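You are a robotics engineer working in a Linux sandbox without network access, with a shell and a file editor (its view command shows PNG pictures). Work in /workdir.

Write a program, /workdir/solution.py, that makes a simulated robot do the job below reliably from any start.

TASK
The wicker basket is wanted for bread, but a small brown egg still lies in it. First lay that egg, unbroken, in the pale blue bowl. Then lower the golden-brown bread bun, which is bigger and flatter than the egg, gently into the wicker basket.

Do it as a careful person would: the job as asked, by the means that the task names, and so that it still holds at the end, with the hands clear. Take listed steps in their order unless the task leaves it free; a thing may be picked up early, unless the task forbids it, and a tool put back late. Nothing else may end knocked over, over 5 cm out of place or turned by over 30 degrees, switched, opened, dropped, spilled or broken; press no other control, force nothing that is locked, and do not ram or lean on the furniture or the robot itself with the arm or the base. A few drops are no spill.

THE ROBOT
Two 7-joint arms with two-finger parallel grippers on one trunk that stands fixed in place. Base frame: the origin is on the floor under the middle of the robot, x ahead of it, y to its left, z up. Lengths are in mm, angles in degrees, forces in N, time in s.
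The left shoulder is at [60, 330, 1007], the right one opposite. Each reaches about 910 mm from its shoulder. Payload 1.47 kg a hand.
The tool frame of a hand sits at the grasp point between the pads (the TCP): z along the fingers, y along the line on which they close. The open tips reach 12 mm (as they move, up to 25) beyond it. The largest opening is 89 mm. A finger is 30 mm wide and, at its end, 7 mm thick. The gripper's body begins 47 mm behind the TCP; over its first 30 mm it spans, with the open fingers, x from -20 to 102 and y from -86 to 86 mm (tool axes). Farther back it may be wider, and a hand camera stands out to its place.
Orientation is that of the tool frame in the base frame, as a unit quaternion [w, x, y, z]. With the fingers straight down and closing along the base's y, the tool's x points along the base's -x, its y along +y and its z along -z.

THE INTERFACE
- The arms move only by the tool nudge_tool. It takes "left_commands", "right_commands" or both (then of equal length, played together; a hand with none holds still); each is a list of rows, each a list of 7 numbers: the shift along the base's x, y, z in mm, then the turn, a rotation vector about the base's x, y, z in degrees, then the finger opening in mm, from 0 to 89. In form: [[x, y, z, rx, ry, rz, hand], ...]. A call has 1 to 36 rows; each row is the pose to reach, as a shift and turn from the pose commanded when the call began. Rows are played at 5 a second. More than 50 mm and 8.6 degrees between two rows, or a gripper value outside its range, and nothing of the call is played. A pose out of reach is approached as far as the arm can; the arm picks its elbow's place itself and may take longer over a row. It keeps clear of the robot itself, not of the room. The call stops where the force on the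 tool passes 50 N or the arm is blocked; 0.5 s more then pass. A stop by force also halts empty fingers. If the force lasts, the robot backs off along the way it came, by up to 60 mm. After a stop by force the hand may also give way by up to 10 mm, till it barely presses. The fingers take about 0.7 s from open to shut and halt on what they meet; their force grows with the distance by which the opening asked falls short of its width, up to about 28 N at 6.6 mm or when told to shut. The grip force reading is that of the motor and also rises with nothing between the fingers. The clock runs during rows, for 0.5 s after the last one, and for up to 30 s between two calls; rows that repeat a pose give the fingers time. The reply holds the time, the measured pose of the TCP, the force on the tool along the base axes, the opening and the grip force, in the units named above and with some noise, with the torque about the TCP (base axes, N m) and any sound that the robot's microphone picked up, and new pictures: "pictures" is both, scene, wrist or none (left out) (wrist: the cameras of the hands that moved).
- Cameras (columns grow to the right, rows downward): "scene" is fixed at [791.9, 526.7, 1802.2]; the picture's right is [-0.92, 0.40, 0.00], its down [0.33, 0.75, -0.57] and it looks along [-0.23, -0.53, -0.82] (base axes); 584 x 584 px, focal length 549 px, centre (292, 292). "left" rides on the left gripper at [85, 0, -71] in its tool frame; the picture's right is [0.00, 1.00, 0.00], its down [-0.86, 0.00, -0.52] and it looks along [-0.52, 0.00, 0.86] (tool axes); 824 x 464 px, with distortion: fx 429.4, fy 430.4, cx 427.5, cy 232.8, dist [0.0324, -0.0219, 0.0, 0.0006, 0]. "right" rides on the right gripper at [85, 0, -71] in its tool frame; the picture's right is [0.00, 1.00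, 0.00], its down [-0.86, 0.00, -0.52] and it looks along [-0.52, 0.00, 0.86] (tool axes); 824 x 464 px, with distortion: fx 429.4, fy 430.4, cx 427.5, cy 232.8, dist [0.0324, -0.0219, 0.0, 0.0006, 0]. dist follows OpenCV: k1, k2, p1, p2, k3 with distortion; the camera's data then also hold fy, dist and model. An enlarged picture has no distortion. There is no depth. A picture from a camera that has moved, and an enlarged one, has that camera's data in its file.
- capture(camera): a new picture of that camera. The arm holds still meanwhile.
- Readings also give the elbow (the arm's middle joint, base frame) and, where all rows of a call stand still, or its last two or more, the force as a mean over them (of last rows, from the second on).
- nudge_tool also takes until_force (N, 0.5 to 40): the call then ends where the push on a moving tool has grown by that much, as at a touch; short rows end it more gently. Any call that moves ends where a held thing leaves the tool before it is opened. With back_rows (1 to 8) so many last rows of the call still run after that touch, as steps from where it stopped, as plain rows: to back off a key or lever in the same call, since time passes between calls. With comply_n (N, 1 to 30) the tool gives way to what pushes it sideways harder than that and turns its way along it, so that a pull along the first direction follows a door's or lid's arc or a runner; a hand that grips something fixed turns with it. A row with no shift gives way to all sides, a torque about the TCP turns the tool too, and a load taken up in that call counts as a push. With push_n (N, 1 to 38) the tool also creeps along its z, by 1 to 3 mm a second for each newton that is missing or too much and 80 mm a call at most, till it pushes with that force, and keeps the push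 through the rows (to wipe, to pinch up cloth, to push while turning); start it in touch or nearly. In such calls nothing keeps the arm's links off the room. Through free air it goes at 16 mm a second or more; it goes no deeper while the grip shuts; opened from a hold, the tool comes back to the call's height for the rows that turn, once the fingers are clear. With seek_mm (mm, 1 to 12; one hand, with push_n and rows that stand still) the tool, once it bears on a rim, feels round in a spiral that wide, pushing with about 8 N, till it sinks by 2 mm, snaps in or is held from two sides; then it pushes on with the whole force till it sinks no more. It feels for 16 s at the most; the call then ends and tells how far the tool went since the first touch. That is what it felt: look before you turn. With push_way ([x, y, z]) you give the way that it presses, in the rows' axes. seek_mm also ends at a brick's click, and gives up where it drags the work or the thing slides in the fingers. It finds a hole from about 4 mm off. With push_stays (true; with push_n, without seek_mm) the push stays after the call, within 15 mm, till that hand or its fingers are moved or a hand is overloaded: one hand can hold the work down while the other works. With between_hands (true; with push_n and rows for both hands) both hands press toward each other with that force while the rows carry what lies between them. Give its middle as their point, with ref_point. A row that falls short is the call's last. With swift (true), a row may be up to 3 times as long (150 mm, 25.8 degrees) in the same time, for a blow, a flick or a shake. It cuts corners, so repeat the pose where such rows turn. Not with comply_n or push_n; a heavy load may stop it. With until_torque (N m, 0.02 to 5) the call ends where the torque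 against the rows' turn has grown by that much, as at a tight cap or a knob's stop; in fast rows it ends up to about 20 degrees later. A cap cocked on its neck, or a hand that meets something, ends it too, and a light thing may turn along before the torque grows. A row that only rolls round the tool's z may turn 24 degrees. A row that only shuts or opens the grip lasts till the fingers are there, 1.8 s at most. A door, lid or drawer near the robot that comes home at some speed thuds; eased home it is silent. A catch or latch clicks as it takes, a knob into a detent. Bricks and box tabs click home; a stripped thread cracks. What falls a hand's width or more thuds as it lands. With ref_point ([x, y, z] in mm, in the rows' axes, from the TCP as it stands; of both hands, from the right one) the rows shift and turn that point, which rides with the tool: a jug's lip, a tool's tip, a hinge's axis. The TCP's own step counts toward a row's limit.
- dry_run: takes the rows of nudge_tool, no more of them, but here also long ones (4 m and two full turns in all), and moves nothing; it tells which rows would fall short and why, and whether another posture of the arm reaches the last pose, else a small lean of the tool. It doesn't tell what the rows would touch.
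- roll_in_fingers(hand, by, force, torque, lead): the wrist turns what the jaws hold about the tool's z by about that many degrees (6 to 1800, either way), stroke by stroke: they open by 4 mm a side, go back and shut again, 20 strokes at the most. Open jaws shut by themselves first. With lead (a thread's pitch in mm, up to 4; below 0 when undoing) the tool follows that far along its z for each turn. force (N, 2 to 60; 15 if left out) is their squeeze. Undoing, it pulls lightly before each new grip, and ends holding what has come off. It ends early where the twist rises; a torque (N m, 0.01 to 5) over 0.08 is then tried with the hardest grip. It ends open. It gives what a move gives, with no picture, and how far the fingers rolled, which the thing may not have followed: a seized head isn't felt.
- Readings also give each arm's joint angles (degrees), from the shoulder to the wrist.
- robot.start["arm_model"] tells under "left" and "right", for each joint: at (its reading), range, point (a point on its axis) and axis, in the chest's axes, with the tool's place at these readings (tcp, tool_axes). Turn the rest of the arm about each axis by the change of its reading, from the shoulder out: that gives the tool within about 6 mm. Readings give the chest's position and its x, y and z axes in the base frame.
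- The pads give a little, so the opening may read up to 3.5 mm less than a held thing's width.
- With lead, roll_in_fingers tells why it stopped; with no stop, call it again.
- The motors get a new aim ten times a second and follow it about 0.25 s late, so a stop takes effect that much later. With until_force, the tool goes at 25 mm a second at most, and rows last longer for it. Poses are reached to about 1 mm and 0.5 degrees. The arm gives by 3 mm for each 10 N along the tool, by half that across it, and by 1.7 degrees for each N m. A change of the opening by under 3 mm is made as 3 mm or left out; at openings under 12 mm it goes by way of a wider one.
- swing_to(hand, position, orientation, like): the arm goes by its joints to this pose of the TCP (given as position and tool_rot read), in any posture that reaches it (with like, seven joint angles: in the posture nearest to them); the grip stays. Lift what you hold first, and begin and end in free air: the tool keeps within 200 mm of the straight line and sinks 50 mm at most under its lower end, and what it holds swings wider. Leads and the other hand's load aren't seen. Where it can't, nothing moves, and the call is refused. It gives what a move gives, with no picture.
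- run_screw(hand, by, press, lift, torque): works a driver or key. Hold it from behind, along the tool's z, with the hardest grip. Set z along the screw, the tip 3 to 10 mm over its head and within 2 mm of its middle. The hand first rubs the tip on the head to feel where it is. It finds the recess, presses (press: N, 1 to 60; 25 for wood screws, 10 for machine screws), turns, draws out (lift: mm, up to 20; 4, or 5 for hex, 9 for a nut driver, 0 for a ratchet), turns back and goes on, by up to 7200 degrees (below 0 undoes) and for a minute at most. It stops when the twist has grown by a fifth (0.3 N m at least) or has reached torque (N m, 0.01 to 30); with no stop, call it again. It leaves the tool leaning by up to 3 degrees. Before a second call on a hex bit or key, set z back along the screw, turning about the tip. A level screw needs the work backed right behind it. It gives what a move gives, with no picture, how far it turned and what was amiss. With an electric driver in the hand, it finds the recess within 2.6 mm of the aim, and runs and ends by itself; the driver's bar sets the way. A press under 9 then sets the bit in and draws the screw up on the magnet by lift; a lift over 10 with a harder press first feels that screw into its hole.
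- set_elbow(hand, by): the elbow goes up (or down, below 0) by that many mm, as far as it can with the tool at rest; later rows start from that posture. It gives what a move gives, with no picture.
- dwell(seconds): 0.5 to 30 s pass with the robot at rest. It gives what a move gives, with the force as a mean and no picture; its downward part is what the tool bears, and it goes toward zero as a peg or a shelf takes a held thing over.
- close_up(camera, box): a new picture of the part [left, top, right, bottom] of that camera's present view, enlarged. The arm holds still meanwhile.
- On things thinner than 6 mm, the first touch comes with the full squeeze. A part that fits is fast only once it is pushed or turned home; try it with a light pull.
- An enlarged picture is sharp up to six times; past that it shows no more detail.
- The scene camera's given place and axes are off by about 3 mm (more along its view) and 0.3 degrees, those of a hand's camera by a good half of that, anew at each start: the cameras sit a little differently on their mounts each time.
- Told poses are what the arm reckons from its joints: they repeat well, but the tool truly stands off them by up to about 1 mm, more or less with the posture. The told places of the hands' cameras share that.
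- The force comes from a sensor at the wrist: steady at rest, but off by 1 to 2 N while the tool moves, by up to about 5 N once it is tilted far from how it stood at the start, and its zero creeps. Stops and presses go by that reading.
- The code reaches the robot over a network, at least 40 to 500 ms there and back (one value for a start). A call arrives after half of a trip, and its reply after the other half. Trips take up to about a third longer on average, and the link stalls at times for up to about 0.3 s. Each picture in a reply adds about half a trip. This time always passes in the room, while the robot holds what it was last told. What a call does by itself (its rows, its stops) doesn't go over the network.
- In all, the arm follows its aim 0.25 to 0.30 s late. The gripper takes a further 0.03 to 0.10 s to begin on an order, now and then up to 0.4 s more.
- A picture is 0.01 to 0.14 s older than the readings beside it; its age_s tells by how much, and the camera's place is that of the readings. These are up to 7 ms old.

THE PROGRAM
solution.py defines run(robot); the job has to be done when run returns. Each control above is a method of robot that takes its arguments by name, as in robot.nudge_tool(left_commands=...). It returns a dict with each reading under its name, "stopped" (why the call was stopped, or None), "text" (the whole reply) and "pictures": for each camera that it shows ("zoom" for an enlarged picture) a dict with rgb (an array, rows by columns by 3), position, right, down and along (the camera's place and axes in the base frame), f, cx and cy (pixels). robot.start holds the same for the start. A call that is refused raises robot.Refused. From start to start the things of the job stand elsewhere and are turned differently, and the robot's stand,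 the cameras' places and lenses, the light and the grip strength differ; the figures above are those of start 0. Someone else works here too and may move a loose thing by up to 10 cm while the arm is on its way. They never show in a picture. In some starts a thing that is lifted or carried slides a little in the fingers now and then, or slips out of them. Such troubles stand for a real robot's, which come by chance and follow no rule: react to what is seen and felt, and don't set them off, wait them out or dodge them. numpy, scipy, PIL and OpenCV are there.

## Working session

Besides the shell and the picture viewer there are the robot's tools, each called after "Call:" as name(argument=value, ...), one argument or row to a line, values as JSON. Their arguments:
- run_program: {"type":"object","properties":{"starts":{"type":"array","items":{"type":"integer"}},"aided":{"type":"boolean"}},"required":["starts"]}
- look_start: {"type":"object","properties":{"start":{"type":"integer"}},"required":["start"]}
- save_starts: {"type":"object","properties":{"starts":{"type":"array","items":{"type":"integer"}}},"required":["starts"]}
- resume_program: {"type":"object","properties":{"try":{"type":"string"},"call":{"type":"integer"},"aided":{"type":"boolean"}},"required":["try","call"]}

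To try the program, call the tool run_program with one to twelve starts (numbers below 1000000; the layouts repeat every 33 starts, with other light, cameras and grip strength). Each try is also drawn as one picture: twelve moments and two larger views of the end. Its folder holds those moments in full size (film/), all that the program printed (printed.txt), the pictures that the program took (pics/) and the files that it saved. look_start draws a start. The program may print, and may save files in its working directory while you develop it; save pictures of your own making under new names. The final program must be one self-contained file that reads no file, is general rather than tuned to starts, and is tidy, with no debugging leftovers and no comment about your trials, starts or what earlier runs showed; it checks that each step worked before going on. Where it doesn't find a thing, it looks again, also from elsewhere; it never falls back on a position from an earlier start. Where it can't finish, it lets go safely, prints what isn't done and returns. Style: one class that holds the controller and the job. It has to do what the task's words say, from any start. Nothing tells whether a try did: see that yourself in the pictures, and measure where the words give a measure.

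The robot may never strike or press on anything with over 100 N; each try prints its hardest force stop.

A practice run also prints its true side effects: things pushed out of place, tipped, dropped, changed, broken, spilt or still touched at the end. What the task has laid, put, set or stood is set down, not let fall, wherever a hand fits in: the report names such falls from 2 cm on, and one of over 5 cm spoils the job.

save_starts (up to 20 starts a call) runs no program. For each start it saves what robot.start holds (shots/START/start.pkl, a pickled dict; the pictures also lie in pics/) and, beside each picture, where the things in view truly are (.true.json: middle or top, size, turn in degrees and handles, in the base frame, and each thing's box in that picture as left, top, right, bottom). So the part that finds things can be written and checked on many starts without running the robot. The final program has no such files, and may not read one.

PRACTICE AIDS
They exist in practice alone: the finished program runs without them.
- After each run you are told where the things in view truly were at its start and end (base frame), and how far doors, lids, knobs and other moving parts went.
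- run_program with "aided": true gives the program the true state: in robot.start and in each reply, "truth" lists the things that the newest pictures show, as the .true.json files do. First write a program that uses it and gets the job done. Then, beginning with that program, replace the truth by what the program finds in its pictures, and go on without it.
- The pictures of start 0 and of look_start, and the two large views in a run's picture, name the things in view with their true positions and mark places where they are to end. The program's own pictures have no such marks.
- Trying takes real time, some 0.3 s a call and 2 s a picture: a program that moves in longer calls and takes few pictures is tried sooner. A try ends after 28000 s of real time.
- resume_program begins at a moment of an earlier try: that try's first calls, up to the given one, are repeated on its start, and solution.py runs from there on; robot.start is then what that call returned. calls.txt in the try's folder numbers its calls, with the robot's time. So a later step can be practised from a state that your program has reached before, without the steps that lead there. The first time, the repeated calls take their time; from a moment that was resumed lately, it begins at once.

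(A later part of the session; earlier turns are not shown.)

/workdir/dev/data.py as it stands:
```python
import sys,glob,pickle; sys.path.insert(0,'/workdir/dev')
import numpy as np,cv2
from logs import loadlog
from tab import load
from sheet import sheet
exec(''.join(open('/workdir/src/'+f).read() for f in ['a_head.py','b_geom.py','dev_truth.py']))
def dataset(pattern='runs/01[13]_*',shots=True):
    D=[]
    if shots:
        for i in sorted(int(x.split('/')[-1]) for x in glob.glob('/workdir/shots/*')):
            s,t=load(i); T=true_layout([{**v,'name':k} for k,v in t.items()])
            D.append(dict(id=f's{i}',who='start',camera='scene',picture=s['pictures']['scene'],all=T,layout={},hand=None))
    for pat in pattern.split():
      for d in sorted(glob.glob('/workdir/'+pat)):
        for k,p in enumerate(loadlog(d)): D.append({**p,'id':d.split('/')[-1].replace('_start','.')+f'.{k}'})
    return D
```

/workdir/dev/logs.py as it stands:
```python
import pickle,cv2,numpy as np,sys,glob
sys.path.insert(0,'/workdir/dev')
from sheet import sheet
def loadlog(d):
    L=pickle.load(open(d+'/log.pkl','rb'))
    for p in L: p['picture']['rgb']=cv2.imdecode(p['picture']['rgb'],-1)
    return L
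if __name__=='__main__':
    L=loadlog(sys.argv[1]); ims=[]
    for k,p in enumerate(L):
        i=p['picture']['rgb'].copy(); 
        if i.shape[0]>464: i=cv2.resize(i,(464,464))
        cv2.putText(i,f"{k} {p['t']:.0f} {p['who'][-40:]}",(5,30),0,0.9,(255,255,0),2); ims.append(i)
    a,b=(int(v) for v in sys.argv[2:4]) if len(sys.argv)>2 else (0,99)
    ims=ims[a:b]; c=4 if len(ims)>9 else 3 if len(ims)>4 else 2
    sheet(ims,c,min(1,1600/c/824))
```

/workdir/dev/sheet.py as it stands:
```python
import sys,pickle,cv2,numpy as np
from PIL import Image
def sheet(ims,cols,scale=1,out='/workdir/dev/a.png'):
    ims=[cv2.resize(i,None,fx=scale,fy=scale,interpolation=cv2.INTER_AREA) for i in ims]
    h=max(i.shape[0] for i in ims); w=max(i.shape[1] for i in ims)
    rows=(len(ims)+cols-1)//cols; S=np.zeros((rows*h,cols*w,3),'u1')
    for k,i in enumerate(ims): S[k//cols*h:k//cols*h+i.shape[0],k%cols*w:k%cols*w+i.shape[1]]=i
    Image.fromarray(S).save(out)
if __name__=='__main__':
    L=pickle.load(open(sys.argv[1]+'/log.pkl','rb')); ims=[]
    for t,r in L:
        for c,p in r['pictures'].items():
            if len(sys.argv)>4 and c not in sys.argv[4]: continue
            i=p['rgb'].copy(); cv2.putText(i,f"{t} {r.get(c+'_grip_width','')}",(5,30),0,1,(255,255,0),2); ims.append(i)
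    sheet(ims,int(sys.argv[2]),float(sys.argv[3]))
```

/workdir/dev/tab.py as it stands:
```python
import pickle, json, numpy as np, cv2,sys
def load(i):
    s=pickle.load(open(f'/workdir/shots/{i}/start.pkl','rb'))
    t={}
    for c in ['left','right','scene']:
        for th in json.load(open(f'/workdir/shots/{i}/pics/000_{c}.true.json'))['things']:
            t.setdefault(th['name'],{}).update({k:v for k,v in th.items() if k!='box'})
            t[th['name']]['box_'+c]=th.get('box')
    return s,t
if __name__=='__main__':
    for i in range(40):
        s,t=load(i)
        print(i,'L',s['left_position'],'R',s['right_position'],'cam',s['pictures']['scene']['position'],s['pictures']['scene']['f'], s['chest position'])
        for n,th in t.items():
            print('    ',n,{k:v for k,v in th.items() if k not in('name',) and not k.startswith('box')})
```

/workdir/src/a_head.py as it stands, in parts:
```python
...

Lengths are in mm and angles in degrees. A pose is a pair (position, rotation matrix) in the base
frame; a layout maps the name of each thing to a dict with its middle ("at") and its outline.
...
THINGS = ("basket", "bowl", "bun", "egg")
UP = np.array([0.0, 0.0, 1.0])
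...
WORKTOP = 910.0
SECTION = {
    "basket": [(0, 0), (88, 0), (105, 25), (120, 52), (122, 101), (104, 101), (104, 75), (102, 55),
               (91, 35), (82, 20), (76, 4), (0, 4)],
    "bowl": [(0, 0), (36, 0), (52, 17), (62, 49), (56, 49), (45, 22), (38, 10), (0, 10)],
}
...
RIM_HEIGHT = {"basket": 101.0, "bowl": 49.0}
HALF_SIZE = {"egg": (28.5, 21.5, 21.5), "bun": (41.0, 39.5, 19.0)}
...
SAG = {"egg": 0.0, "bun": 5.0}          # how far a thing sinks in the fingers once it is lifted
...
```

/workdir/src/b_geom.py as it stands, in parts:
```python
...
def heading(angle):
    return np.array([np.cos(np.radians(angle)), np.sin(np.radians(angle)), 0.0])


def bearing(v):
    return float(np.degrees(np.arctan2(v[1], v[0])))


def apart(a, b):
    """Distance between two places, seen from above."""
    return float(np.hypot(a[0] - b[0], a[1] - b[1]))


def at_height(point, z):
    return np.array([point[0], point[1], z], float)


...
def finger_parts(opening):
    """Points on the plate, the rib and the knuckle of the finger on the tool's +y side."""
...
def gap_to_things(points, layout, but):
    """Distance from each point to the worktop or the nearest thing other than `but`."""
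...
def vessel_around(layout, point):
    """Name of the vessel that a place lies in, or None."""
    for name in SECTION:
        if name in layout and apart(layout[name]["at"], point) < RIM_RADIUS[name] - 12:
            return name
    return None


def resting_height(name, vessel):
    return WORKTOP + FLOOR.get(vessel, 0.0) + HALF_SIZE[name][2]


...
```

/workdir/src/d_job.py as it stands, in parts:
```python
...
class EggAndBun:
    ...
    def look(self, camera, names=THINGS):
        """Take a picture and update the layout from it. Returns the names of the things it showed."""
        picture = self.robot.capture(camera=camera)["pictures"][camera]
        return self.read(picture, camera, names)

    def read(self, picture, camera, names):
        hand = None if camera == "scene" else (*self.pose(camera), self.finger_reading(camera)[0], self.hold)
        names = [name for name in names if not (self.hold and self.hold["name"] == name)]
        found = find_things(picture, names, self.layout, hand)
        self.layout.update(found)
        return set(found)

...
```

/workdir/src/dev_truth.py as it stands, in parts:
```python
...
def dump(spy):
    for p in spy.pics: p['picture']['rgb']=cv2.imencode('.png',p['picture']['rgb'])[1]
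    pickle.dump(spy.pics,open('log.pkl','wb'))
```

View /workdir/dev/a.png

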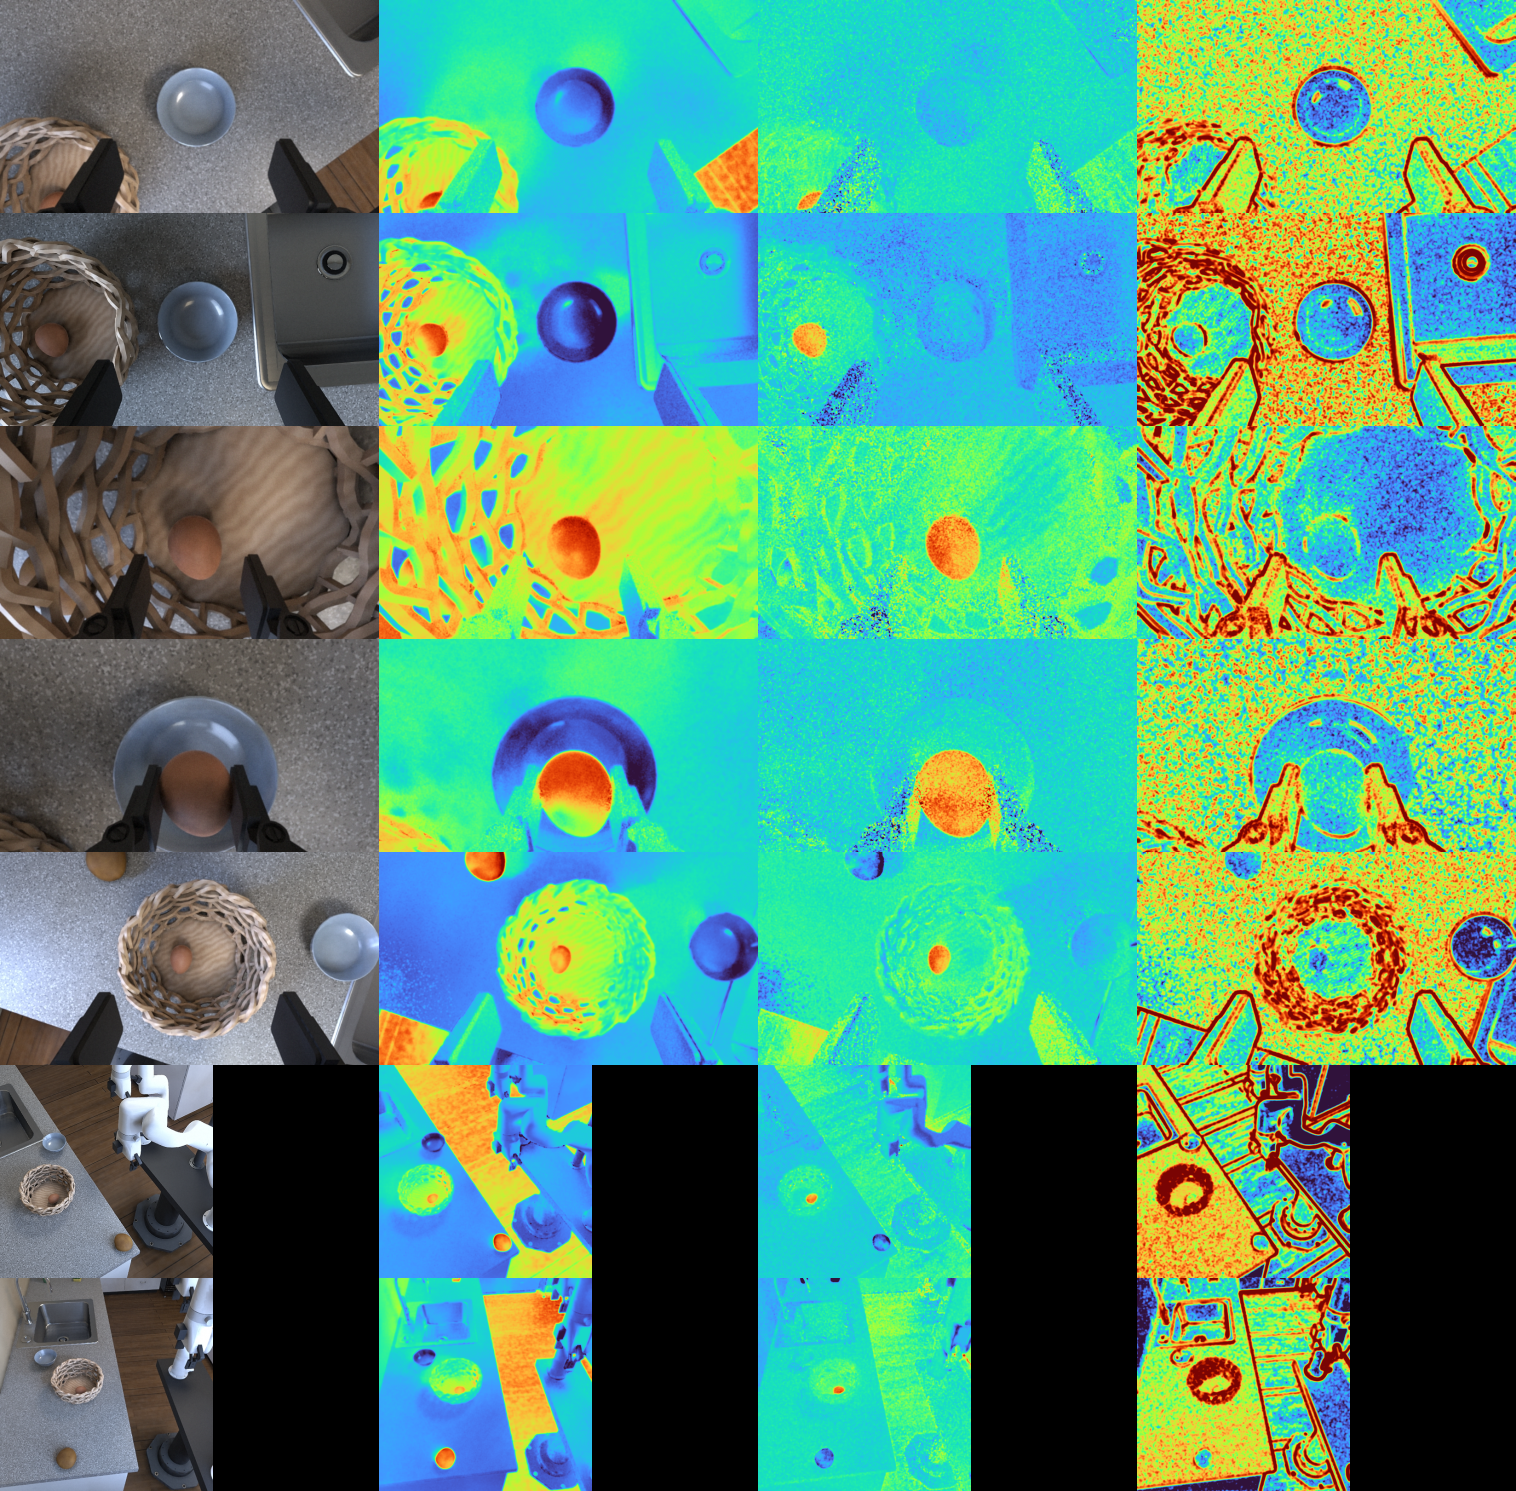

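```bash
cd /workdir; python - <<'E'
p='src/a_head.py'; s=open(p).read()
s+='''
# How the things look. A tint weighs log(red / green) and log(green / blue) so that the thing stands
# out from what may lie behind it, by about CONTRAST or more; TINT_RANGE bounds the tint of the thing itself.
TINT = {"basket": (1.0, 1.0), "bowl": (-1.0, -1.0), "bun": (-0.4, 1.0), "egg": (1.0, -0.6)}
CONTRAST = {"basket": 0.08, "bowl": 0.04, "bun": 0.07, "egg": 0.05}
LEAST_TINT = {"basket": -0.1, "bowl": -0.15, "bun": 0.08, "egg": 0.12}
SEARCH_RING = {"basket": (110, 134), "bowl": (52, 72), "bun": (29, 54), "egg": (13, 40)}
PROFILE = {"basket": [(88, 2), (104, 25), (116, 52), (120, 88), (116, 98)], "bowl": [(36, 2), (50, 18), (61, 47)]}
ROUGHNESS = {"basket": 4.5, "bowl": 2.0, "bun": 2.2, "egg": 1.8}
SEARCH_AREA = ((460, 1090), (-620, 520))
'''
open(p,'w').write(s)
E
cat > src/c_vision.py <<'E'


# ---------------------------------------------------------------------------------------------
# Finding the things in a picture
# ---------------------------------------------------------------------------------------------

NORMALS = heading(np.arange(0, 360, 5.0)).T


def to_pixels(view, points):
    local = (points - view["position"]) @ view["axes"].T
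    return local[..., :2] / np.where(local[..., 2:] > 5, local[..., 2:], np.nan) * view["focal"] + view["centre"]


def ellipsoid(half):
    tilt = np.radians(np.arange(-80, 81, 8.0))[:, None, None]
    return ((np.cos(tilt) * NORMALS + np.sin(tilt) * UP) * half).reshape(-1, 3)


def make_view(picture, cover=()):
    """A picture as a pinhole camera's log colour ratios; NaN where the point clouds in `cover` hide it."""
    view = {"position": np.array(picture["position"], float),
            "axes": np.array([picture[axis] for axis in ("right", "down", "along")], float),
            "focal": np.array([picture["f"], picture.get("fy", picture["f"])], float),
            "centre": np.array([picture["cx"], picture["cy"]], float)}
    rgb = picture["rgb"].astype(np.float32)
    seen = np.ones(rgb.shape[:2], np.uint8)
    if picture.get("dist") is not None:
        matrix = np.r_[np.c_[np.diag(view["focal"]), view["centre"]], [[0, 0, 1]]]
        rgb, seen = (cv2.undistort(v, matrix, np.array(picture["dist"], float)) for v in (rgb, seen))
    for cloud in cover:
        pixels = to_pixels(view, cloud)
        hull = cv2.convexHull(pixels[np.isfinite(pixels[:, 0])].astype(np.int32))
        cv2.fillConvexPoly(seen, hull, 0)
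        cv2.polylines(seen, [hull], True, 0, 12)
    pixel = (view["position"][2] - WORKTOP) / view["focal"][0]
    logs = np.log(cv2.GaussianBlur(rgb, (0, 0), float(np.clip(0.8 / pixel, 0.6, 1.8))) + 6)
    view["ratios"] = logs[..., :2] - logs[..., 1:]
    view["ratios"][cv2.erode(seen, np.ones((3, 3))) == 0] = np.nan
    return view


def tint_at(view, name, points):
    """The tint that marks a thing, as seen at an array of points in the room; NaN where unseen."""
    pixels = np.nan_to_num(to_pixels(view, points), nan=-9.0).clip(-9, 9999).astype(np.float32)
    ratios = cv2.remap(view["ratios"], pixels.reshape(len(points), -1, 2), None, cv2.INTER_LINEAR,
                       borderMode=cv2.BORDER_CONSTANT, borderValue=(np.nan, np.nan))
    return (ratios @ np.float32(TINT[name])).reshape(points.shape[:-1])


def likely_places(view, name, count=3, cell=3.0):
    """The places on the worktop round which a thing's tint ends in a ring of its size."""
    inner, outer = SEARCH_RING[name]
    margin = int(outer / cell) + 1
    x, y = (np.arange(low - margin * cell, high + margin * cell, cell) for low, high in SEARCH_AREA)
    level = WORKTOP + (RIM_HEIGHT[name] - 5 if name in SECTION else HALF_SIZE[name][2] + 3)
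    tint = tint_at(view, name, np.stack(np.broadcast_arrays(x[:, None], y, level), -1))
    rows, columns = np.array(tint.shape) - 2 * margin
    total, seen = np.zeros((2, rows, columns), np.float32)
    for normal in NORMALS[::2, :2]:
        (a, b), (c, d) = (margin + np.round(normal * radius / cell).astype(int) for radius in (inner, outer))
        step = tint[a:a + rows, b:b + columns] - tint[c:c + rows, d:d + columns]
        total += np.nan_to_num(np.clip(step / (2 * CONTRAST[name]), -0.5, 1))
        seen += np.isfinite(step)
    score = cv2.GaussianBlur(total / (seen + 9), (0, 0), 1.0)
    peaks = np.argwhere((score == ndimage.maximum_filter(score, 13)) & (score > 0.25))
    peaks = peaks[np.argsort(-score[tuple(peaks.T)])[:count]]
    return [np.array([x[i + margin], y[j + margin], 0.0]) for i, j in peaks]


def outline(view, name, thing):
    """For each of the NORMALS, the point of a thing that lies on its outline as the camera sees it."""
    if name in SECTION:
        points = at_height(thing["at"], WORKTOP) + np.vstack([r * NORMALS + z * UP for r, z in PROFILE[name]])
    else:
        turn = Rotation.from_euler("z", thing["turn"], degrees=True)
        points = thing["at"] + turn.apply(ellipsoid((*thing["half"], HALF_SIZE[name][2])))
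    rays = points - view["position"]
    return points[np.argmax((rays / -rays[:, 2:]) @ NORMALS.T, axis=0)]


def edge_offsets(view, name, points, reach, window):
    """How far out from each outline point the thing's tint drops most steeply, and by how much."""
    pitch = window / 4
    offsets = np.arange(-round(reach / pitch) - 4, round(reach / pitch) + 5) * pitch
    across = np.cross(NORMALS, UP)[:, None, None] * np.linspace(-0.5, 0.5, 3)[:, None] * window
    tint = tint_at(view, name, points[:, None, None] + NORMALS[:, None, None] * offsets[:, None, None] + across)
    drop = ndimage.correlate1d(tint.mean(2), np.r_[np.ones(4), 0, -np.ones(4)] / 4, axis=1)[:, 4:-4]
    offsets = offsets[4:-4]
    seen = np.isfinite(drop[:, np.abs(offsets) <= window]).all(1)
    best = np.argmax(np.nan_to_num(drop, nan=-9.0) * (1 - 0.4 * (offsets / reach) ** 2), axis=1)
    return offsets[best], np.where(seen, drop[np.arange(len(best)), best], np.nan)


def behind_basket(view, points, layout):
    if "basket" not in layout:
        return np.zeros(len(points), bool)
    rays = view["position"] - points
    sight = points[:, None] + (rays / rays[:, 2:])[:, None] * np.arange(8, 100, 4.0)[:, None]
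    return gap_to_things(sight, {"basket": layout["basket"]}, None).min(1) < 3


def fit_thing(view, name, place, layout):
    """Fit a thing's outline to the picture from a first guess. The result tells how well it matches."""
    angle = np.arctan2(NORMALS[:, 1], NORMALS[:, 0])
    terms = np.c_[NORMALS[:, :2], np.ones(len(angle)), np.cos(2 * angle), np.sin(2 * angle)]
    stiffness = np.diag([0.01, 0.01, 12, 1e4, 1e4] if name in SECTION else [0.01, 0.01, 3, 0.6, 0.6])
    pixel = np.linalg.norm(at_height(place, WORKTOP) - view["position"]) / view["focal"][0]
    tolerance = np.hypot(ROUGHNESS[name], 0.8 * pixel)
    thing, shape = {"at": place}, np.zeros(3)
    for reach in (20, 14, 10, 8, 8):
        if name in SECTION:
            thing["at"] = at_height(thing["at"], WORKTOP + RIM_HEIGHT[name] / 2)
        else:
            radius, oval = np.mean(HALF_SIZE[name][:2]) + shape[0], min(np.hypot(*shape[1:]), 8.0)
            thing = {"at": at_height(thing["at"], resting_height(name, vessel_around(layout, thing["at"]))),
                     "half": (radius + oval, radius - oval), "turn": bearing(shape[1:]) / 2}
        points = outline(view, name, thing)
        offset, drop = edge_offsets(view, name, points, reach + pixel, max(2 * pixel, 1.2 * ROUGHNESS[name]))
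        seen = np.isfinite(drop) & ~(behind_basket(view, points, layout) & (name != "basket"))
        strength = np.where(seen, np.clip(drop / CONTRAST[name] - 0.4, 0, 1), 0)
        offset -= shape[0] * (name in SECTION)
        prior, change = np.r_[0, 0, shape], np.zeros(5)
        for scale in np.geomspace(reach, tolerance, 8):
            weighted = terms.T * strength / (1 + ((offset - terms @ change) / scale) ** 2) ** 2
            change = np.linalg.solve(weighted @ terms + stiffness, weighted @ offset - stiffness @ prior)
        thing["at"] = thing["at"] + np.r_[change[:2], 0]
        shape = shape + change[2:]
        if abs(shape[0]) > 9:
            return None
    matched = (strength > 0.3) & (np.abs(offset - terms @ change) < 1.5 * tolerance)
    inside = tint_at(view, name, (points - 7 * NORMALS)[matched]) if matched.any() else np.zeros(0)
    if np.mean(np.r_[inside > LEAST_TINT[name], False]) < 0.6:
        return None
    spread = np.linalg.eigvalsh(np.cov(NORMALS[matched, :2].T, bias=True))[0]
    return {**thing, "share": matched.mean(), "match": matched.sum() / seen.sum(), "spread": spread, "size": shape[0]}
E
sed -i 's/return np.array(\[np.cos(np.radians(angle)), np.sin(np.radians(angle)), 0.0\])/return np.array([np.cos(np.radians(angle)), np.sin(np.radians(angle)), 0.0 * angle])/' src/b_geom.py
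cat > dev/ev.py <<'E'
from data import *
import time,warnings
exec(open('/workdir/src/c_vision.py').read())
def cover_of(h):
    if h is None: return []
    P,R,w,hold=h; c=[p*(1,s,1) for p in finger_parts(w) for s in (1,-1)]
    if hold: c.append(hold['offset']+(0,0,SAG[hold['name']])+ellipsoid(np.full(3,HALF_SIZE[hold['name']][0]+4)))
    return [P+x@R.T for x in c]
if __name__=='__main__':
    D=dataset(); rows=[]; t0=time.time()
    for e in D:
        if 'holding' in e['who']: continue
        v=make_view(e['picture'],cover_of(e['hand'])); T=e['all']; ves={k:T[k] for k in SECTION}
        for n in THINGS:
            if e['hand'] and e['hand'][3] and e['hand'][3]['name']==n: continue
            pts=outline(v,n,T[n]); vis=(np.isfinite(tint_at(v,n,pts))&~(behind_basket(v,pts,ves)&(n!='basket'))).mean()
            fs=[fit_thing(v,n,p,ves) for p in likely_places(v,n)]
            rows.append(dict(id=e['id'],who=e['who'],cam=e['camera'],n=n,vis=vis,T=T[n],ves=ves,fs=[f for f in fs if f]))
    print(time.time()-t0,len(rows)); pickle.dump(rows,open('/tmp/rows.pkl','wb'))
E
cat > dev/rep.py <<'E'
from data import *
rows=pickle.load(open('/tmp/rows.pkl','rb')); np.set_printoptions(precision=2,suppress=True,linewidth=170)
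for n in THINGS:
  for cam in ('scene','hand'):
    R=[r for r in rows if r['n']==n and (r['cam']=='scene')==(cam=='scene')]
    good=[];bad=[];miss=[]
    for r in R:
        g=[f for f in r['fs'] if apart(f['at'],r['T']['at'])<12]
        bad+=[(round(f['share'],2),round(f['match'],2),round(f['size'],1),round(apart(f['at'],r['T']['at'])),r['id']) for f in r['fs'] if apart(f['at'],r['T']['at'])>=12]
        if g and r['vis']>.3:
            f=max(g,key=lambda f:f['share']); dt=abs((f['turn']-r['T']['turn']+90)%180-90) if n=='egg' else 0
            good.append([apart(f['at'],r['T']['at']),f['share'],f['match'],f['spread'],f['size'],dt,*f.get('half',(0,0))])
        elif r['vis']>.3: miss.append((r['id'],round(r['vis'],2)))
    print(n,cam,len(good),'err share match spread size dturn a b')
    for q in (0,5,50,95,100): print('   ',q,np.percentile(good,q,0))
    print('  miss',[(a,float(b)) for a,b in miss]); print('  false',len(bad),[tuple(float(x) for x in b[:4])+b[4:] for b in sorted(bad,reverse=True)[:6]])
E
cd dev; python ev.py && python rep.py
```

```text
50.72795033454895 1150
basket scene 52 err share match spread size dturn a b
    0 [0.85 0.57 0.57 0.17 0.6  0.   0.   0.  ]
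    5 [1.44 0.73 0.73 0.37 0.9  0.   0.   0.  ]
    50 [6.08 0.94 0.94 0.48 2.93 0.   0.   0.  ]
    95 [10.54  0.99  0.99  0.49  5.16  0.    0.    0.  ]
    100 [11.96  1.    1.    0.5   5.33  0.    0.    0.  ]
  miss [('s6', 1.0), ('s9', 1.0), ('s18', 1.0), ('s19', 1.0), ('s27', 1.0), ('s28', 1.0), ('s32', 1.0), ('013.18.0', 1.0), ('013.18.19', 1.0), ('013.19.0', 1.0), ('013.19.27', 1.0), ('013.20.24', 1.0), ('013.27.0', 1.0), ('013.27.19', 1.0), ('013.28.0', 1.0), ('013.32.0', 1.0), ('013.32.19', 1.0)]
  false 140 [(0.97, 0.97, 3.1, 16.0, '013.27.0'), (0.97, 0.97, 2.9, 16.0, '013.27.0'), (0.96, 0.96, 2.7, 16.0, 's27'), (0.94, 0.94, 3.8, 18.0, '013.27.19'), (0.94, 0.94, 3.3, 17.0, 's27'), (0.93, 0.93, 3.6, 17.0, '013.27.19')]
basket hand 119 err share match spread size dturn a b
    0 [ 0.27  0.19  0.88  0.   -0.36  0.    0.    0.  ]
    5 [ 2.08  0.25  0.9   0.01 -0.    0.    0.    0.  ]
    50 [7.58 0.46 0.97 0.17 1.11 0.   0.   0.  ]
    95 [11.1   0.97  1.    0.49  3.11  0.    0.    0.  ]
    100 [11.96  1.    1.    0.5   3.5   0.    0.    0.  ]
  miss [('011.0.3', 0.39), ('011.0.24', 0.44), ('011.7.18', 0.31), ('011.7.24', 0.49), ('011.7.31', 0.51), ('013.14.3', 0.46), ('013.14.16', 0.5), ('013.17.19', 0.58), ('013.19.22', 0.54), ('013.20.3', 0.38), ('013.20.19', 0.61), ('013.28.2', 1.0), ('013.28.22', 0.57), ('013.3.16', 0.49), ('013.32.8', 0.82), ('013.32.16', 0.5)]
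  false 432 [(0.86, 0.91, 1.7, 13.0, '013.28.2'), (0.69, 0.89, 1.3, 13.0, '013.32.8'), (0.53, 0.6, -0.2, 51.0, '013.28.2'), (0.53, 0.6, -0.2, 30.0, '011.0.16'), (0.5, 0.57, -0.1, 40.0, '013.32.2'), (0.49, 0.66, -0.4, 42.0, '013.10.8')]
bowl scene 56 err share match spread size dturn a b
    0 [ 0.77  0.62  0.62  0.3  -1.18  0.    0.    0.  ]
    5 [ 1.05  0.73  0.74  0.32 -0.17  0.    0.    0.  ]
    50 [5.03 0.93 0.95 0.46 0.6  0.   0.   0.  ]
    95 [9.86 1.   1.   0.5  1.29 0.   0.   0.  ]
    100 [10.95  1.    1.    0.5   1.52  0.    0.    0.  ]
  miss [('s5', 1.0), ('s9', 1.0), ('s12', 1.0), ('s18', 1.0), ('s27', 1.0), ('013.12.0', 1.0), ('013.12.19', 1.0), ('013.14.19', 1.0), ('013.15.19', 1.0), ('013.18.0', 1.0), ('013.18.19', 1.0), ('013.27.0', 1.0), ('013.27.19', 1.0)]
  false 128 [(1.0, 1.0, 0.9, 15.0, '013.27.19'), (1.0, 1.0, 0.7, 17.0, 's12'), (1.0, 1.0, 0.7, 17.0, '013.12.19'), (1.0, 1.0, 0.7, 15.0, 's27'), (1.0, 1.0, 0.7, 15.0, '013.27.0'), (0.99, 0.99, 0.9, 17.0, '013.12.0')]
bowl hand 112 err share match spread size dturn a b
    0 [ 0.65  0.22  0.62  0.02 -0.25  0.    0.    0.  ]
    5 [ 0.87  0.33  0.86  0.04 -0.02  0.    0.    0.  ]
    50 [2.55 0.74 0.99 0.3  0.93 0.   0.   0.  ]
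    95 [6.15 1.   1.   0.5  1.69 0.   0.   0.  ]
    100 [7.73 1.   1.   0.5  2.13 0.   0.   0.  ]
  miss [('011.7.3', 0.31), ('011.7.6', 0.32), ('011.7.9', 0.35), ('013.17.10', 1.0), ('013.17.11', 0.31), ('013.17.22', 0.36), ('013.20.10', 0.33)]
  false 355 [(0.36, 0.65, -0.1, 47.0, '011.7.9'), (0.35, 0.66, -0.0, 49.0, '011.7.3'), (0.33, 0.8, -0.1, 48.0, '011.7.5'), (0.33, 0.33, 0.0, 650.0, '013.12.9'), (0.33, 0.33, -0.1, 683.0, '011.0.9'), (0.32, 0.36, -0.7, 697.0, '013.28.15')]
bun scene 62 err share match spread size dturn a b
    0 [ 0.84  0.61  0.61  0.18 -4.01  0.   38.28 32.15]
    5 [ 1.52  0.74  0.75  0.29 -1.79  0.   39.76 36.49]
    50 [ 5.83  1.    1.    0.5  -0.66  0.   41.13 37.96]
    95 [ 9.76  1.    1.    0.5   0.39  0.   42.39 39.21]
    100 [10.13  1.    1.    0.5   0.68  0.   44.35 39.82]
  miss [('s23', 0.81), ('s26', 1.0), ('s27', 1.0), ('s37', 1.0), ('s38', 1.0), ('013.27.0', 1.0), ('013.27.19', 0.96)]
  false 74 [(1.0, 1.0, -1.3, 17.0, 's27'), (1.0, 1.0, -1.4, 17.0, '013.27.0'), (0.93, 1.0, -1.8, 16.0, 's38'), (0.93, 0.93, -0.3, 17.0, '013.27.19'), (0.9, 1.0, -2.0, 15.0, 's26'), (0.83, 1.0, -3.2, 19.0, 's23')]
bun hand 116 err share match spread size dturn a b
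    0 [ 0.61  0.24  0.81  0.01 -1.69  0.   39.31 36.66]
    5 [ 0.75  0.32  0.93  0.02 -1.07  0.   40.25 37.42]
    50 [ 2.09  1.    1.    0.5  -0.3   0.   41.47 38.37]
    95 [ 4.17  1.    1.    0.5   0.2   0.   42.94 39.46]
    100 [ 4.96  1.    1.    0.5   1.12  0.   43.43 40.04]
  miss [('013.18.3', 0.43)]
  false 250 [(0.51, 0.51, -1.6, 496.0, '013.20.5'), (0.5, 0.5, -2.2, 152.0, '013.18.9'), (0.44, 0.44, 4.0, 454.0, '013.3.5'), (0.44, 0.44, 2.0, 423.0, '013.15.5'), (0.42, 0.64, -1.1, 376.0, '013.14.2'), (0.42, 0.58, 0.0, 380.0, '013.14.8')]
egg scene 61 err share match spread size dturn a b
    0 [ 0.76  0.42  0.88  0.05 -2.32  0.02 26.78 17.47]
    5 [ 1.27  0.62  0.92  0.19 -1.01  0.33 27.21 20.58]
    50 [ 5.26  1.    1.    0.5   0.05  5.19 28.01 21.96]
    95 [ 9.62  1.    1.    0.5   1.4  19.36 29.38 24.18]
    100 [11.85  1.    1.    0.5   1.89 39.36 30.64 24.5 ]
  miss [('s23', 1.0), ('s27', 1.0), ('s29', 1.0), ('013.12.0', 0.62), ('013.12.19', 1.0), ('013.18.19', 1.0), ('013.27.0', 1.0), ('013.27.19', 1.0)]
  false 59 [(1.0, 1.0, 2.0, 14.0, '013.12.19'), (1.0, 1.0, 1.8, 12.0, '013.18.19'), (1.0, 1.0, 0.6, 18.0, '013.27.0'), (0.97, 0.97, 0.1, 13.0, 's23'), (0.97, 0.97, -2.6, 12.0, '013.12.0'), (0.96, 0.96, -0.1, 14.0, '013.27.19')]
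egg hand 118 err share match spread size dturn a b
    0 [ 0.52  0.15  0.84  0.   -1.27  0.04 25.85 18.54]
    5 [ 1.13  0.47  0.96  0.08 -0.73  0.88 26.86 20.47]
    50 [ 3.37  1.    1.    0.5   0.02  5.04 28.26 21.72]
    95 [ 6.14  1.    1.    0.5   0.48 11.85 29.27 22.73]
    100 [ 8.53  1.    1.    0.5   0.81 30.78 31.15 24.26]
  miss [('013.15.8', 0.39)]
  false 106 [(0.58, 0.58, -0.2, 302.0, '013.17.4'), (0.54, 0.54, 3.1, 678.0, '013.12.10'), (0.54, 0.54, 1.1, 205.0, '011.7.17'), (0.5, 0.5, 1.9, 685.0, '011.7.24'), (0.46, 0.46, 1.1, 561.0, '013.3.8'), (0.46, 0.46, 1.0, 611.0, '011.0.11')]
```

```bash
cd /workdir/dev; cat > rep2.py <<'E'
from data import *
rows=pickle.load(open('/tmp/rows.pkl','rb')); np.set_printoptions(precision=1,suppress=True,linewidth=170)
for n in THINGS:
    G={}
    for r in rows:
        if r['n']!=n: continue
        g=[f for f in r['fs'] if apart(f['at'],r['T']['at'])<22]
        if not g: continue
        f=max(g,key=lambda f:f['share'])
        if f['share']<.4: continue
        G.setdefault((r['cam'],r['who'].replace('transfer>','')[-26:] if r['cam']!='scene' else '',f['share']>.8),[]).append(np.r_[f['at']-r['T']['at'],f['size']])
    for k,v in sorted(G.items()):
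        if len(v)>2: print(n,k,len(v),np.mean(v,0),np.std(v,0))
E
python rep2.py; python - <<'E'
import sys; sys.path.insert(0,'/workdir/dev')
from ev import *
D={e['id']:e for e in dataset('runs/013_start2[78]',False)}
print(D['013.27.2']['all']['basket']['raw'],D['013.27.2']['all']['egg']['raw'],D['013.27.2']['all']['bowl']['raw'])
ims=[]
for k in ('013.27.2','013.28.2','013.27.3','013.27.4'):
    e=D[k]; v=make_view(e['picture'],cover_of(e['hand'])); im=e['picture']['rgb'].copy(); T=e['all']
    im[np.isnan(v['ratios'][...,0])]//=2; im[np.isnan(v['ratios'][...,0]),1]+=40
    for n in THINGS:
        for u in to_pixels(v,outline(v,n,T[n])):
            if np.isfinite(u).all(): cv2.circle(im,tuple(u.round().astype(int).tolist()),1,(0,255,0),-1)
    ims.append(im)
sheet(ims,2,.9)
E
```

```text
basket ('left', 'inspect>look', np.False_) 3 [ 5.4 -4.   0.5  2.5] [0.3 1.9 0.  0.3]
basket ('left', 'inspect>look', np.True_) 17 [ 5.8 -3.9  0.5  2.5] [1.3 1.3 0.  0.3]
basket ('left', 'set_down>approach>look', np.False_) 3 [ 8.8 -4.5  0.5  1.3] [1.  1.4 0.  0.3]
basket ('right', 'inspect>look', np.False_) 20 [ 7.8 -1.8  0.5  1.5] [3.7 2.2 0.  0.6]
basket ('right', 'inspect>look', np.True_) 19 [ 7.  -3.9  0.5  2.8] [2.3 2.2 0.  0.5]
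basket ('right', 'slide_basket>look', np.False_) 5 [ 8.5 -4.9  0.5  0.5] [1.1 2.3 0.  0.1]
basket ('scene', '', np.False_) 6 [ 5.1 -6.4  0.5  0.2] [ 7.4 10.4  0.   0.9]
basket ('scene', '', np.True_) 62 [ 2.6 -2.4  0.5  2.9] [4.9 7.5 0.  1.6]
bowl ('left', 'inspect>look', np.False_) 11 [ 0.6 -2.9 -0.5  0.5] [0.9 2.9 0.  0.4]
bowl ('left', 'inspect>look', np.True_) 6 [-0.   2.4 -0.5  0.5] [0.9 2.3 0.  0.2]
bowl ('right', 'inspect>look', np.False_) 7 [ 1.5 -3.7 -0.5  0.8] [2.2 3.4 0.  0.6]
bowl ('right', 'inspect>look', np.True_) 44 [ 1.2 -0.3 -0.5  1.2] [1.7 2.7 0.  0.3]
bowl ('right', 'set_down>approach>look', np.False_) 25 [ 0.5  0.2 -0.5  0.9] [1.2 1.9 0.  0.3]
bowl ('right', 'slide_basket>look', np.False_) 3 [ 1.4 -1.3 -0.5  0.8] [0.1 2.2 0.  0.3]
bowl ('scene', '', np.False_) 6 [-0.4  0.9 -0.5  0.7] [4.5 3.3 0.  0.4]
bowl ('scene', '', np.True_) 61 [ 0.6 -1.9 -0.5  0.6] [4.1 7.2 0.  0.5]
bun ('left', 'inspect>look', np.False_) 4 [ 1.4 -1.   0.  -0.3] [0.9 2.1 0.  0.2]
bun ('left', 'inspect>look', np.True_) 26 [-0.3 -0.1 -0.6 -0.5] [1.3 1.5 0.9 0.4]
bun ('left', 'take>approach>look', np.True_) 16 [ 0.3  0.3  0.  -0.7] [0.9 1.6 0.  0.3]
bun ('right', 'inspect>look', np.False_) 7 [ 1.8  0.2  0.  -0. ] [1.7 1.3 0.  0.3]
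bun ('right', 'inspect>look', np.True_) 25 [ 0.8  0.5 -0.5 -0.2] [1.3 2.2 0.9 0.4]
bun ('right', 'return_basket>inspect>look', np.True_) 3 [ 1.3  1.6 -2.  -0.1] [0.8 1.2 0.  0.2]
bun ('right', 'take>approach>look', np.False_) 6 [ 0.2 -0.6  0.   0. ] [1.4 2.3 0.  0.6]
bun ('right', 'take>approach>look', np.True_) 10 [ 0.8  0.6  0.  -0.3] [0.8 2.3 0.  0.5]
bun ('scene', '', np.False_) 8 [ 1.5 -0.7 -0.2 -1.6] [4.4 6.3 0.7 1.2]
bun ('scene', '', np.True_) 61 [-0.7 -0.6 -0.4 -0.7] [4.3 6.4 0.8 0.7]
egg ('left', 'inspect>look', np.False_) 7 [ 2.8 -0.4  0.5 -0.1] [2.1 2.  0.  0.3]
egg ('left', 'inspect>look', np.True_) 8 [ 1.1 -0.3  0.5  0. ] [1.1 3.2 0.  0.2]
egg ('right', 'inspect>look', np.False_) 6 [ 1.7 -1.   0.5 -0.1] [1.  3.2 0.  0.4]
egg ('right', 'inspect>look', np.True_) 49 [2.1 0.1 0.5 0.1] [1.7 2.4 0.  0.3]
egg ('right', 'slide_basket>look', np.True_) 9 [ 2.7  1.1  0.5 -0. ] [0.5 2.1 0.  0.2]
egg ('right', 'take>approach>look', np.True_) 26 [ 2.1  0.   0.5 -0.4] [1.6 1.8 0.  0.3]
egg ('scene', '', np.False_) 6 [3.1 1.6 0.5 0. ] [1.5 5.8 0.  0.5]
egg ('scene', '', np.True_) 63 [ 0.4 -0.2  0.5  0.2] [4.3 6.2 0.4 1. ]
{'name': 'wicker basket', 'centre': [700.0, -113.0, 960.0], 'size': [244.0, 244.0, 101.0], 'yaw': -180.0, 'tilt': 0, 'foot_top_z': [910.0, 1011.0]} {'name': 'egg', 'centre': [690.0, -85.0, 935.0], 'size': [43.0, 43.0, 57.0], 'yaw': -83.0, 'tilt': 98, 'foot_top_z': [904.0, 967.0]} {'name': 'blue bowl', 'centre': [809.0, -364.0, 935.0], 'size': [124.0, 118.0, 49.0], 'yaw': -92.0, 'tilt': 0, 'foot_top_z': [910.0, 959.0]}
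```

View /workdir/dev/a.png

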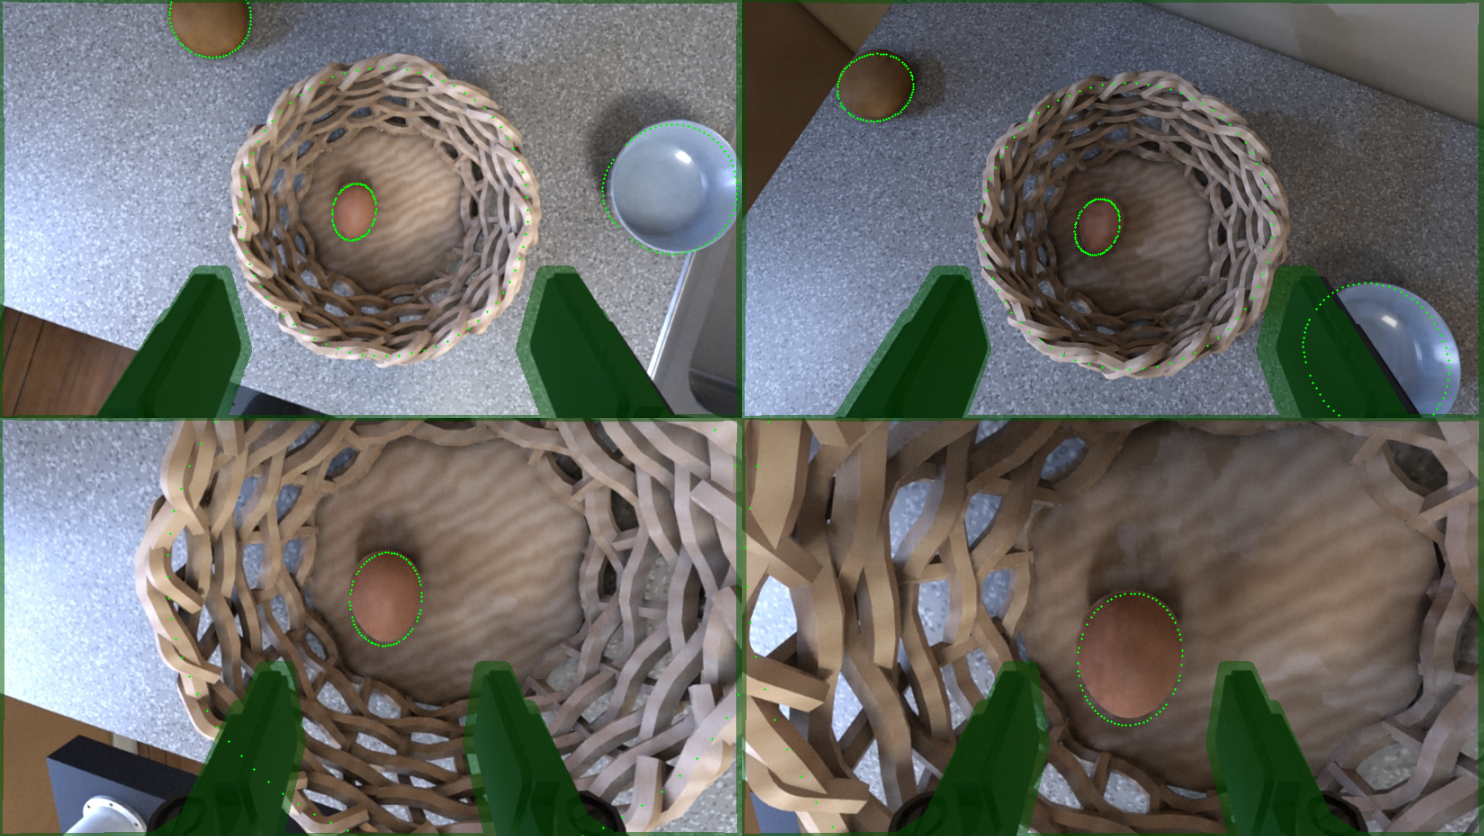

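```bash
cd /workdir; python - <<'E'
p='src/a_head.py'; s=open(p).read()
s=s.replace('''(116, 52), (120, 88), (116, 98)], "bowl": [(36, 2), (50, 18), (61, 47)]}''','''(118, 52), (123, 88), (119, 98)], "bowl": [(36, 2), (50, 18), (62, 47)]}''')
s=s.replace('''"basket": (110, 134)''','''"basket": (112, 137)''')
open(p,'w').write(s)
p='src/c_vision.py'; s=open(p).read()
s=s.replace('''    spread = np.linalg.eigvalsh(np.cov(NORMALS[matched, :2].T, bias=True))[0]
    return {**thing, "share": matched.mean(), "match": matched.sum() / seen.sum(), "spread": spread, "size": shape[0]}
''','''    spread = np.linalg.eigvalsh(np.cov(NORMALS[matched, :2].T, bias=True))[0]
    error = 1 + 2.6 * pixel + tolerance / np.sqrt(matched.sum() * spread + 0.1)
    return {**thing, "share": matched.mean(), "match": matched.sum() / seen.sum(), "error": error, "spread": spread, "size": shape[0]}


def find_things(view, names, layout):
    """The things that a view shows. Less of an outline will do for a thing that lies where it lay."""
    found = {}
    for name in names:
        known = {**layout, **found}
        fits = []
        for place in likely_places(view, name) + ([known[name]["at"]] if name in known else []):
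            fit = fit_thing(view, name, place, known)
            if fit is None or name == "bowl" and "basket" in known and apart(fit["at"], known["basket"]["at"]) < 150:
                continue
            stayed = name in known and apart(fit["at"], known[name]["at"]) < 15
            if fit["share"] * fit["match"] > (0.25 if stayed else 0.42) and fit["match"] > 0.62:
                fits.append(fit)
        if fits:
            found[name] = max(fits, key=lambda fit: fit["share"])
    return found
''')
open(p,'w').write(s)
E
cd dev; python ev.py; sed -i 's/<12\]/<24]/; s/>=12\]/>=24]/; s/f\[.spread.\],f\[.size.\]/f["error"],f["size"]/' rep.py; python rep.py | grep -v "^    \(5\|95\) "; python - <<'E'
import sys; sys.path.insert(0,'/workdir/dev')
from ev import *
rows=pickle.load(open('/tmp/rows.pkl','rb'))
B=sorted([(f['share']*f['match'],r['id'],r['n'],i,k) for i,r in enumerate(rows) for k,f in enumerate(r['fs']) if apart(f['at'],r['T']['at'])>24],reverse=True)[:12]
D={e['id']:e for e in dataset()}; ims=[]
for sc,k,n,i,j in B:
    e=D[k]; v=make_view(e['picture'],cover_of(e['hand'])); im=e['picture']['rgb'].copy(); f=rows[i]['fs'][j]
    for u in to_pixels(v,outline(v,n,f)):
        if np.isfinite(u).all(): cv2.circle(im,tuple(u.round().astype(int).tolist()),2,(0,255,0),-1)
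    cv2.putText(im,f"{k} {n} {f['share']:.2f} {f['match']:.2f}",(5,30),0,1.1,(255,255,0),2); ims.append(im[:464])
sheet(ims,4,.45)
E
```

```text
47.72624754905701 1150
basket scene 69 err share match spread size dturn a b
    0 [ 1.1   0.81  0.81  5.38 -0.61  0.    0.    0.  ]
    50 [6.08 0.97 0.97 6.28 2.66 0.   0.   0.  ]
    100 [18.91  1.    1.    7.04  4.51  0.    0.    0.  ]
  miss []
  false 123 [(0.65, 0.65, -0.6, 178.0, 's1'), (0.62, 0.62, 0.5, 188.0, 's31'), (0.6, 0.6, -0.1, 198.0, 's31'), (0.53, 0.53, 0.0, 178.0, 's26'), (0.51, 0.51, -0.6, 177.0, 's26'), (0.51, 0.51, -0.8, 164.0, 's1')]
basket hand 124 err share match spread size dturn a b
    0 [ 1.07  0.19  0.83  4.25 -0.34  0.    0.    0.  ]
    50 [5.95 0.47 0.99 4.72 1.1  0.   0.   0.  ]
    100 [11.89  1.    1.   12.05  2.4   0.    0.    0.  ]
  miss [('011.7.24', 0.44)]
  false 407 [(0.49, 0.55, -0.4, 57.0, '013.28.2'), (0.49, 0.54, -0.3, 48.0, '013.14.2'), (0.49, 0.51, 0.1, 48.0, '013.28.14'), (0.47, 0.52, -0.2, 40.0, '013.20.2'), (0.46, 0.52, -0.4, 38.0, '013.20.21'), (0.46, 0.46, -0.5, 38.0, '013.19.11')]
bowl scene 67 err share match spread size dturn a b
    0 [ 0.75  0.62  0.62  4.51 -1.49  0.    0.    0.  ]
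    50 [6.04 0.94 0.96 6.3  0.12 0.   0.   0.  ]
    100 [16.66  1.    1.    7.22  0.82  0.    0.    0.  ]
  miss [('013.14.19', 1.0), ('013.15.19', 1.0)]
  false 118 [(0.49, 0.49, -0.6, 326.0, 's6'), (0.46, 0.46, -0.1, 771.0, 's11'), (0.46, 0.46, -0.3, 250.0, 's26'), (0.44, 0.44, 0.5, 605.0, 's31'), (0.44, 0.44, -0.0, 45.0, '011.7.0'), (0.44, 0.44, -0.3, 44.0, '011.7.36')]
bowl hand 113 err share match spread size dturn a b
    0 [ 0.26  0.24  0.71  2.78 -0.59  0.    0.    0.  ]
    50 [2.5  0.71 1.   3.55 0.26 0.   0.   0.  ]
    100 [7.33 1.   1.   7.44 1.33 0.   0.   0.  ]
  miss [('011.7.3', 0.31), ('011.7.6', 0.32), ('011.7.9', 0.35), ('013.17.10', 1.0), ('013.20.10', 0.33)]
  false 353 [(0.35, 0.64, -0.1, 50.0, '011.7.9'), (0.33, 0.33, 0.3, 454.0, '013.18.10'), (0.32, 0.72, -0.1, 50.0, '011.7.8'), (0.32, 0.32, -0.1, 36.0, '013.19.11'), (0.31, 0.34, -0.7, 697.0, '013.28.15'), (0.29, 0.45, 0.0, 494.0, '013.27.3')]
bun scene 69 err share match spread size dturn a b
    0 [ 0.84  0.61  0.61  4.91 -4.01  0.   37.63 32.15]
    50 [ 6.47  1.    1.    5.92 -0.68  0.   41.09 37.93]
    100 [18.79  1.    1.    7.88  0.68  0.   44.35 39.82]
  miss []
  false 66 [(0.53, 0.53, -1.0, 388.0, 's6'), (0.47, 0.47, 1.8, 100.0, 's21'), (0.47, 0.47, 1.1, 415.0, 's20'), (0.47, 0.47, -0.4, 375.0, '013.3.19'), (0.44, 0.54, 2.0, 567.0, '013.32.19'), (0.44, 0.44, 0.0, 197.0, 's24')]
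bun hand 116 err share match spread size dturn a b
    0 [ 0.61  0.24  0.81  2.35 -1.69  0.   39.31 36.66]
    50 [ 2.09  1.    1.    3.87 -0.3   0.   41.47 38.37]
    100 [ 4.96  1.    1.    8.96  1.12  0.   43.43 40.04]
  miss [('013.18.3', 0.43)]
  false 249 [(0.51, 0.51, -1.6, 496.0, '013.20.5'), (0.5, 0.5, -2.2, 152.0, '013.18.9'), (0.44, 0.44, 4.0, 454.0, '013.3.5'), (0.44, 0.44, 2.0, 423.0, '013.15.5'), (0.42, 0.64, -1.1, 376.0, '013.14.2'), (0.42, 0.58, 0.0, 380.0, '013.14.8')]
egg scene 69 err share match spread size dturn a b
    0 [ 0.76  0.42  0.88  5.19 -2.6   0.02 26.78 17.37]
    50 [ 6.07  1.    1.    5.97  0.11  5.76 28.11 21.97]
    100 [18.1   1.    1.    7.24  2.02 39.36 30.64 24.86]
  miss []
  false 51 [(0.75, 0.75, -2.8, 251.0, '013.14.0'), (0.75, 0.75, -3.9, 251.0, 's14'), (0.65, 0.65, 0.4, 210.0, 's34'), (0.65, 0.65, -1.5, 417.0, '013.14.19'), (0.61, 0.61, -3.3, 346.0, 's2'), (0.6, 0.6, 0.8, 298.0, 's16')]
egg hand 118 err share match spread size dturn a b
    0 [ 0.52  0.15  0.84  2.38 -1.27  0.04 25.85 18.54]
    50 [ 3.37  1.    1.    3.81  0.02  5.04 28.26 21.72]
    100 [ 8.53  1.    1.   10.05  0.81 30.78 31.15 24.26]
  miss [('013.15.8', 0.39)]
  false 106 [(0.58, 0.58, -0.2, 302.0, '013.17.4'), (0.54, 0.54, 3.1, 678.0, '013.12.10'), (0.54, 0.54, 1.1, 205.0, '011.7.17'), (0.5, 0.5, 1.9, 685.0, '011.7.24'), (0.46, 0.46, 1.1, 561.0, '013.3.8'), (0.46, 0.46, 1.0, 611.0, '011.0.11')]
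```

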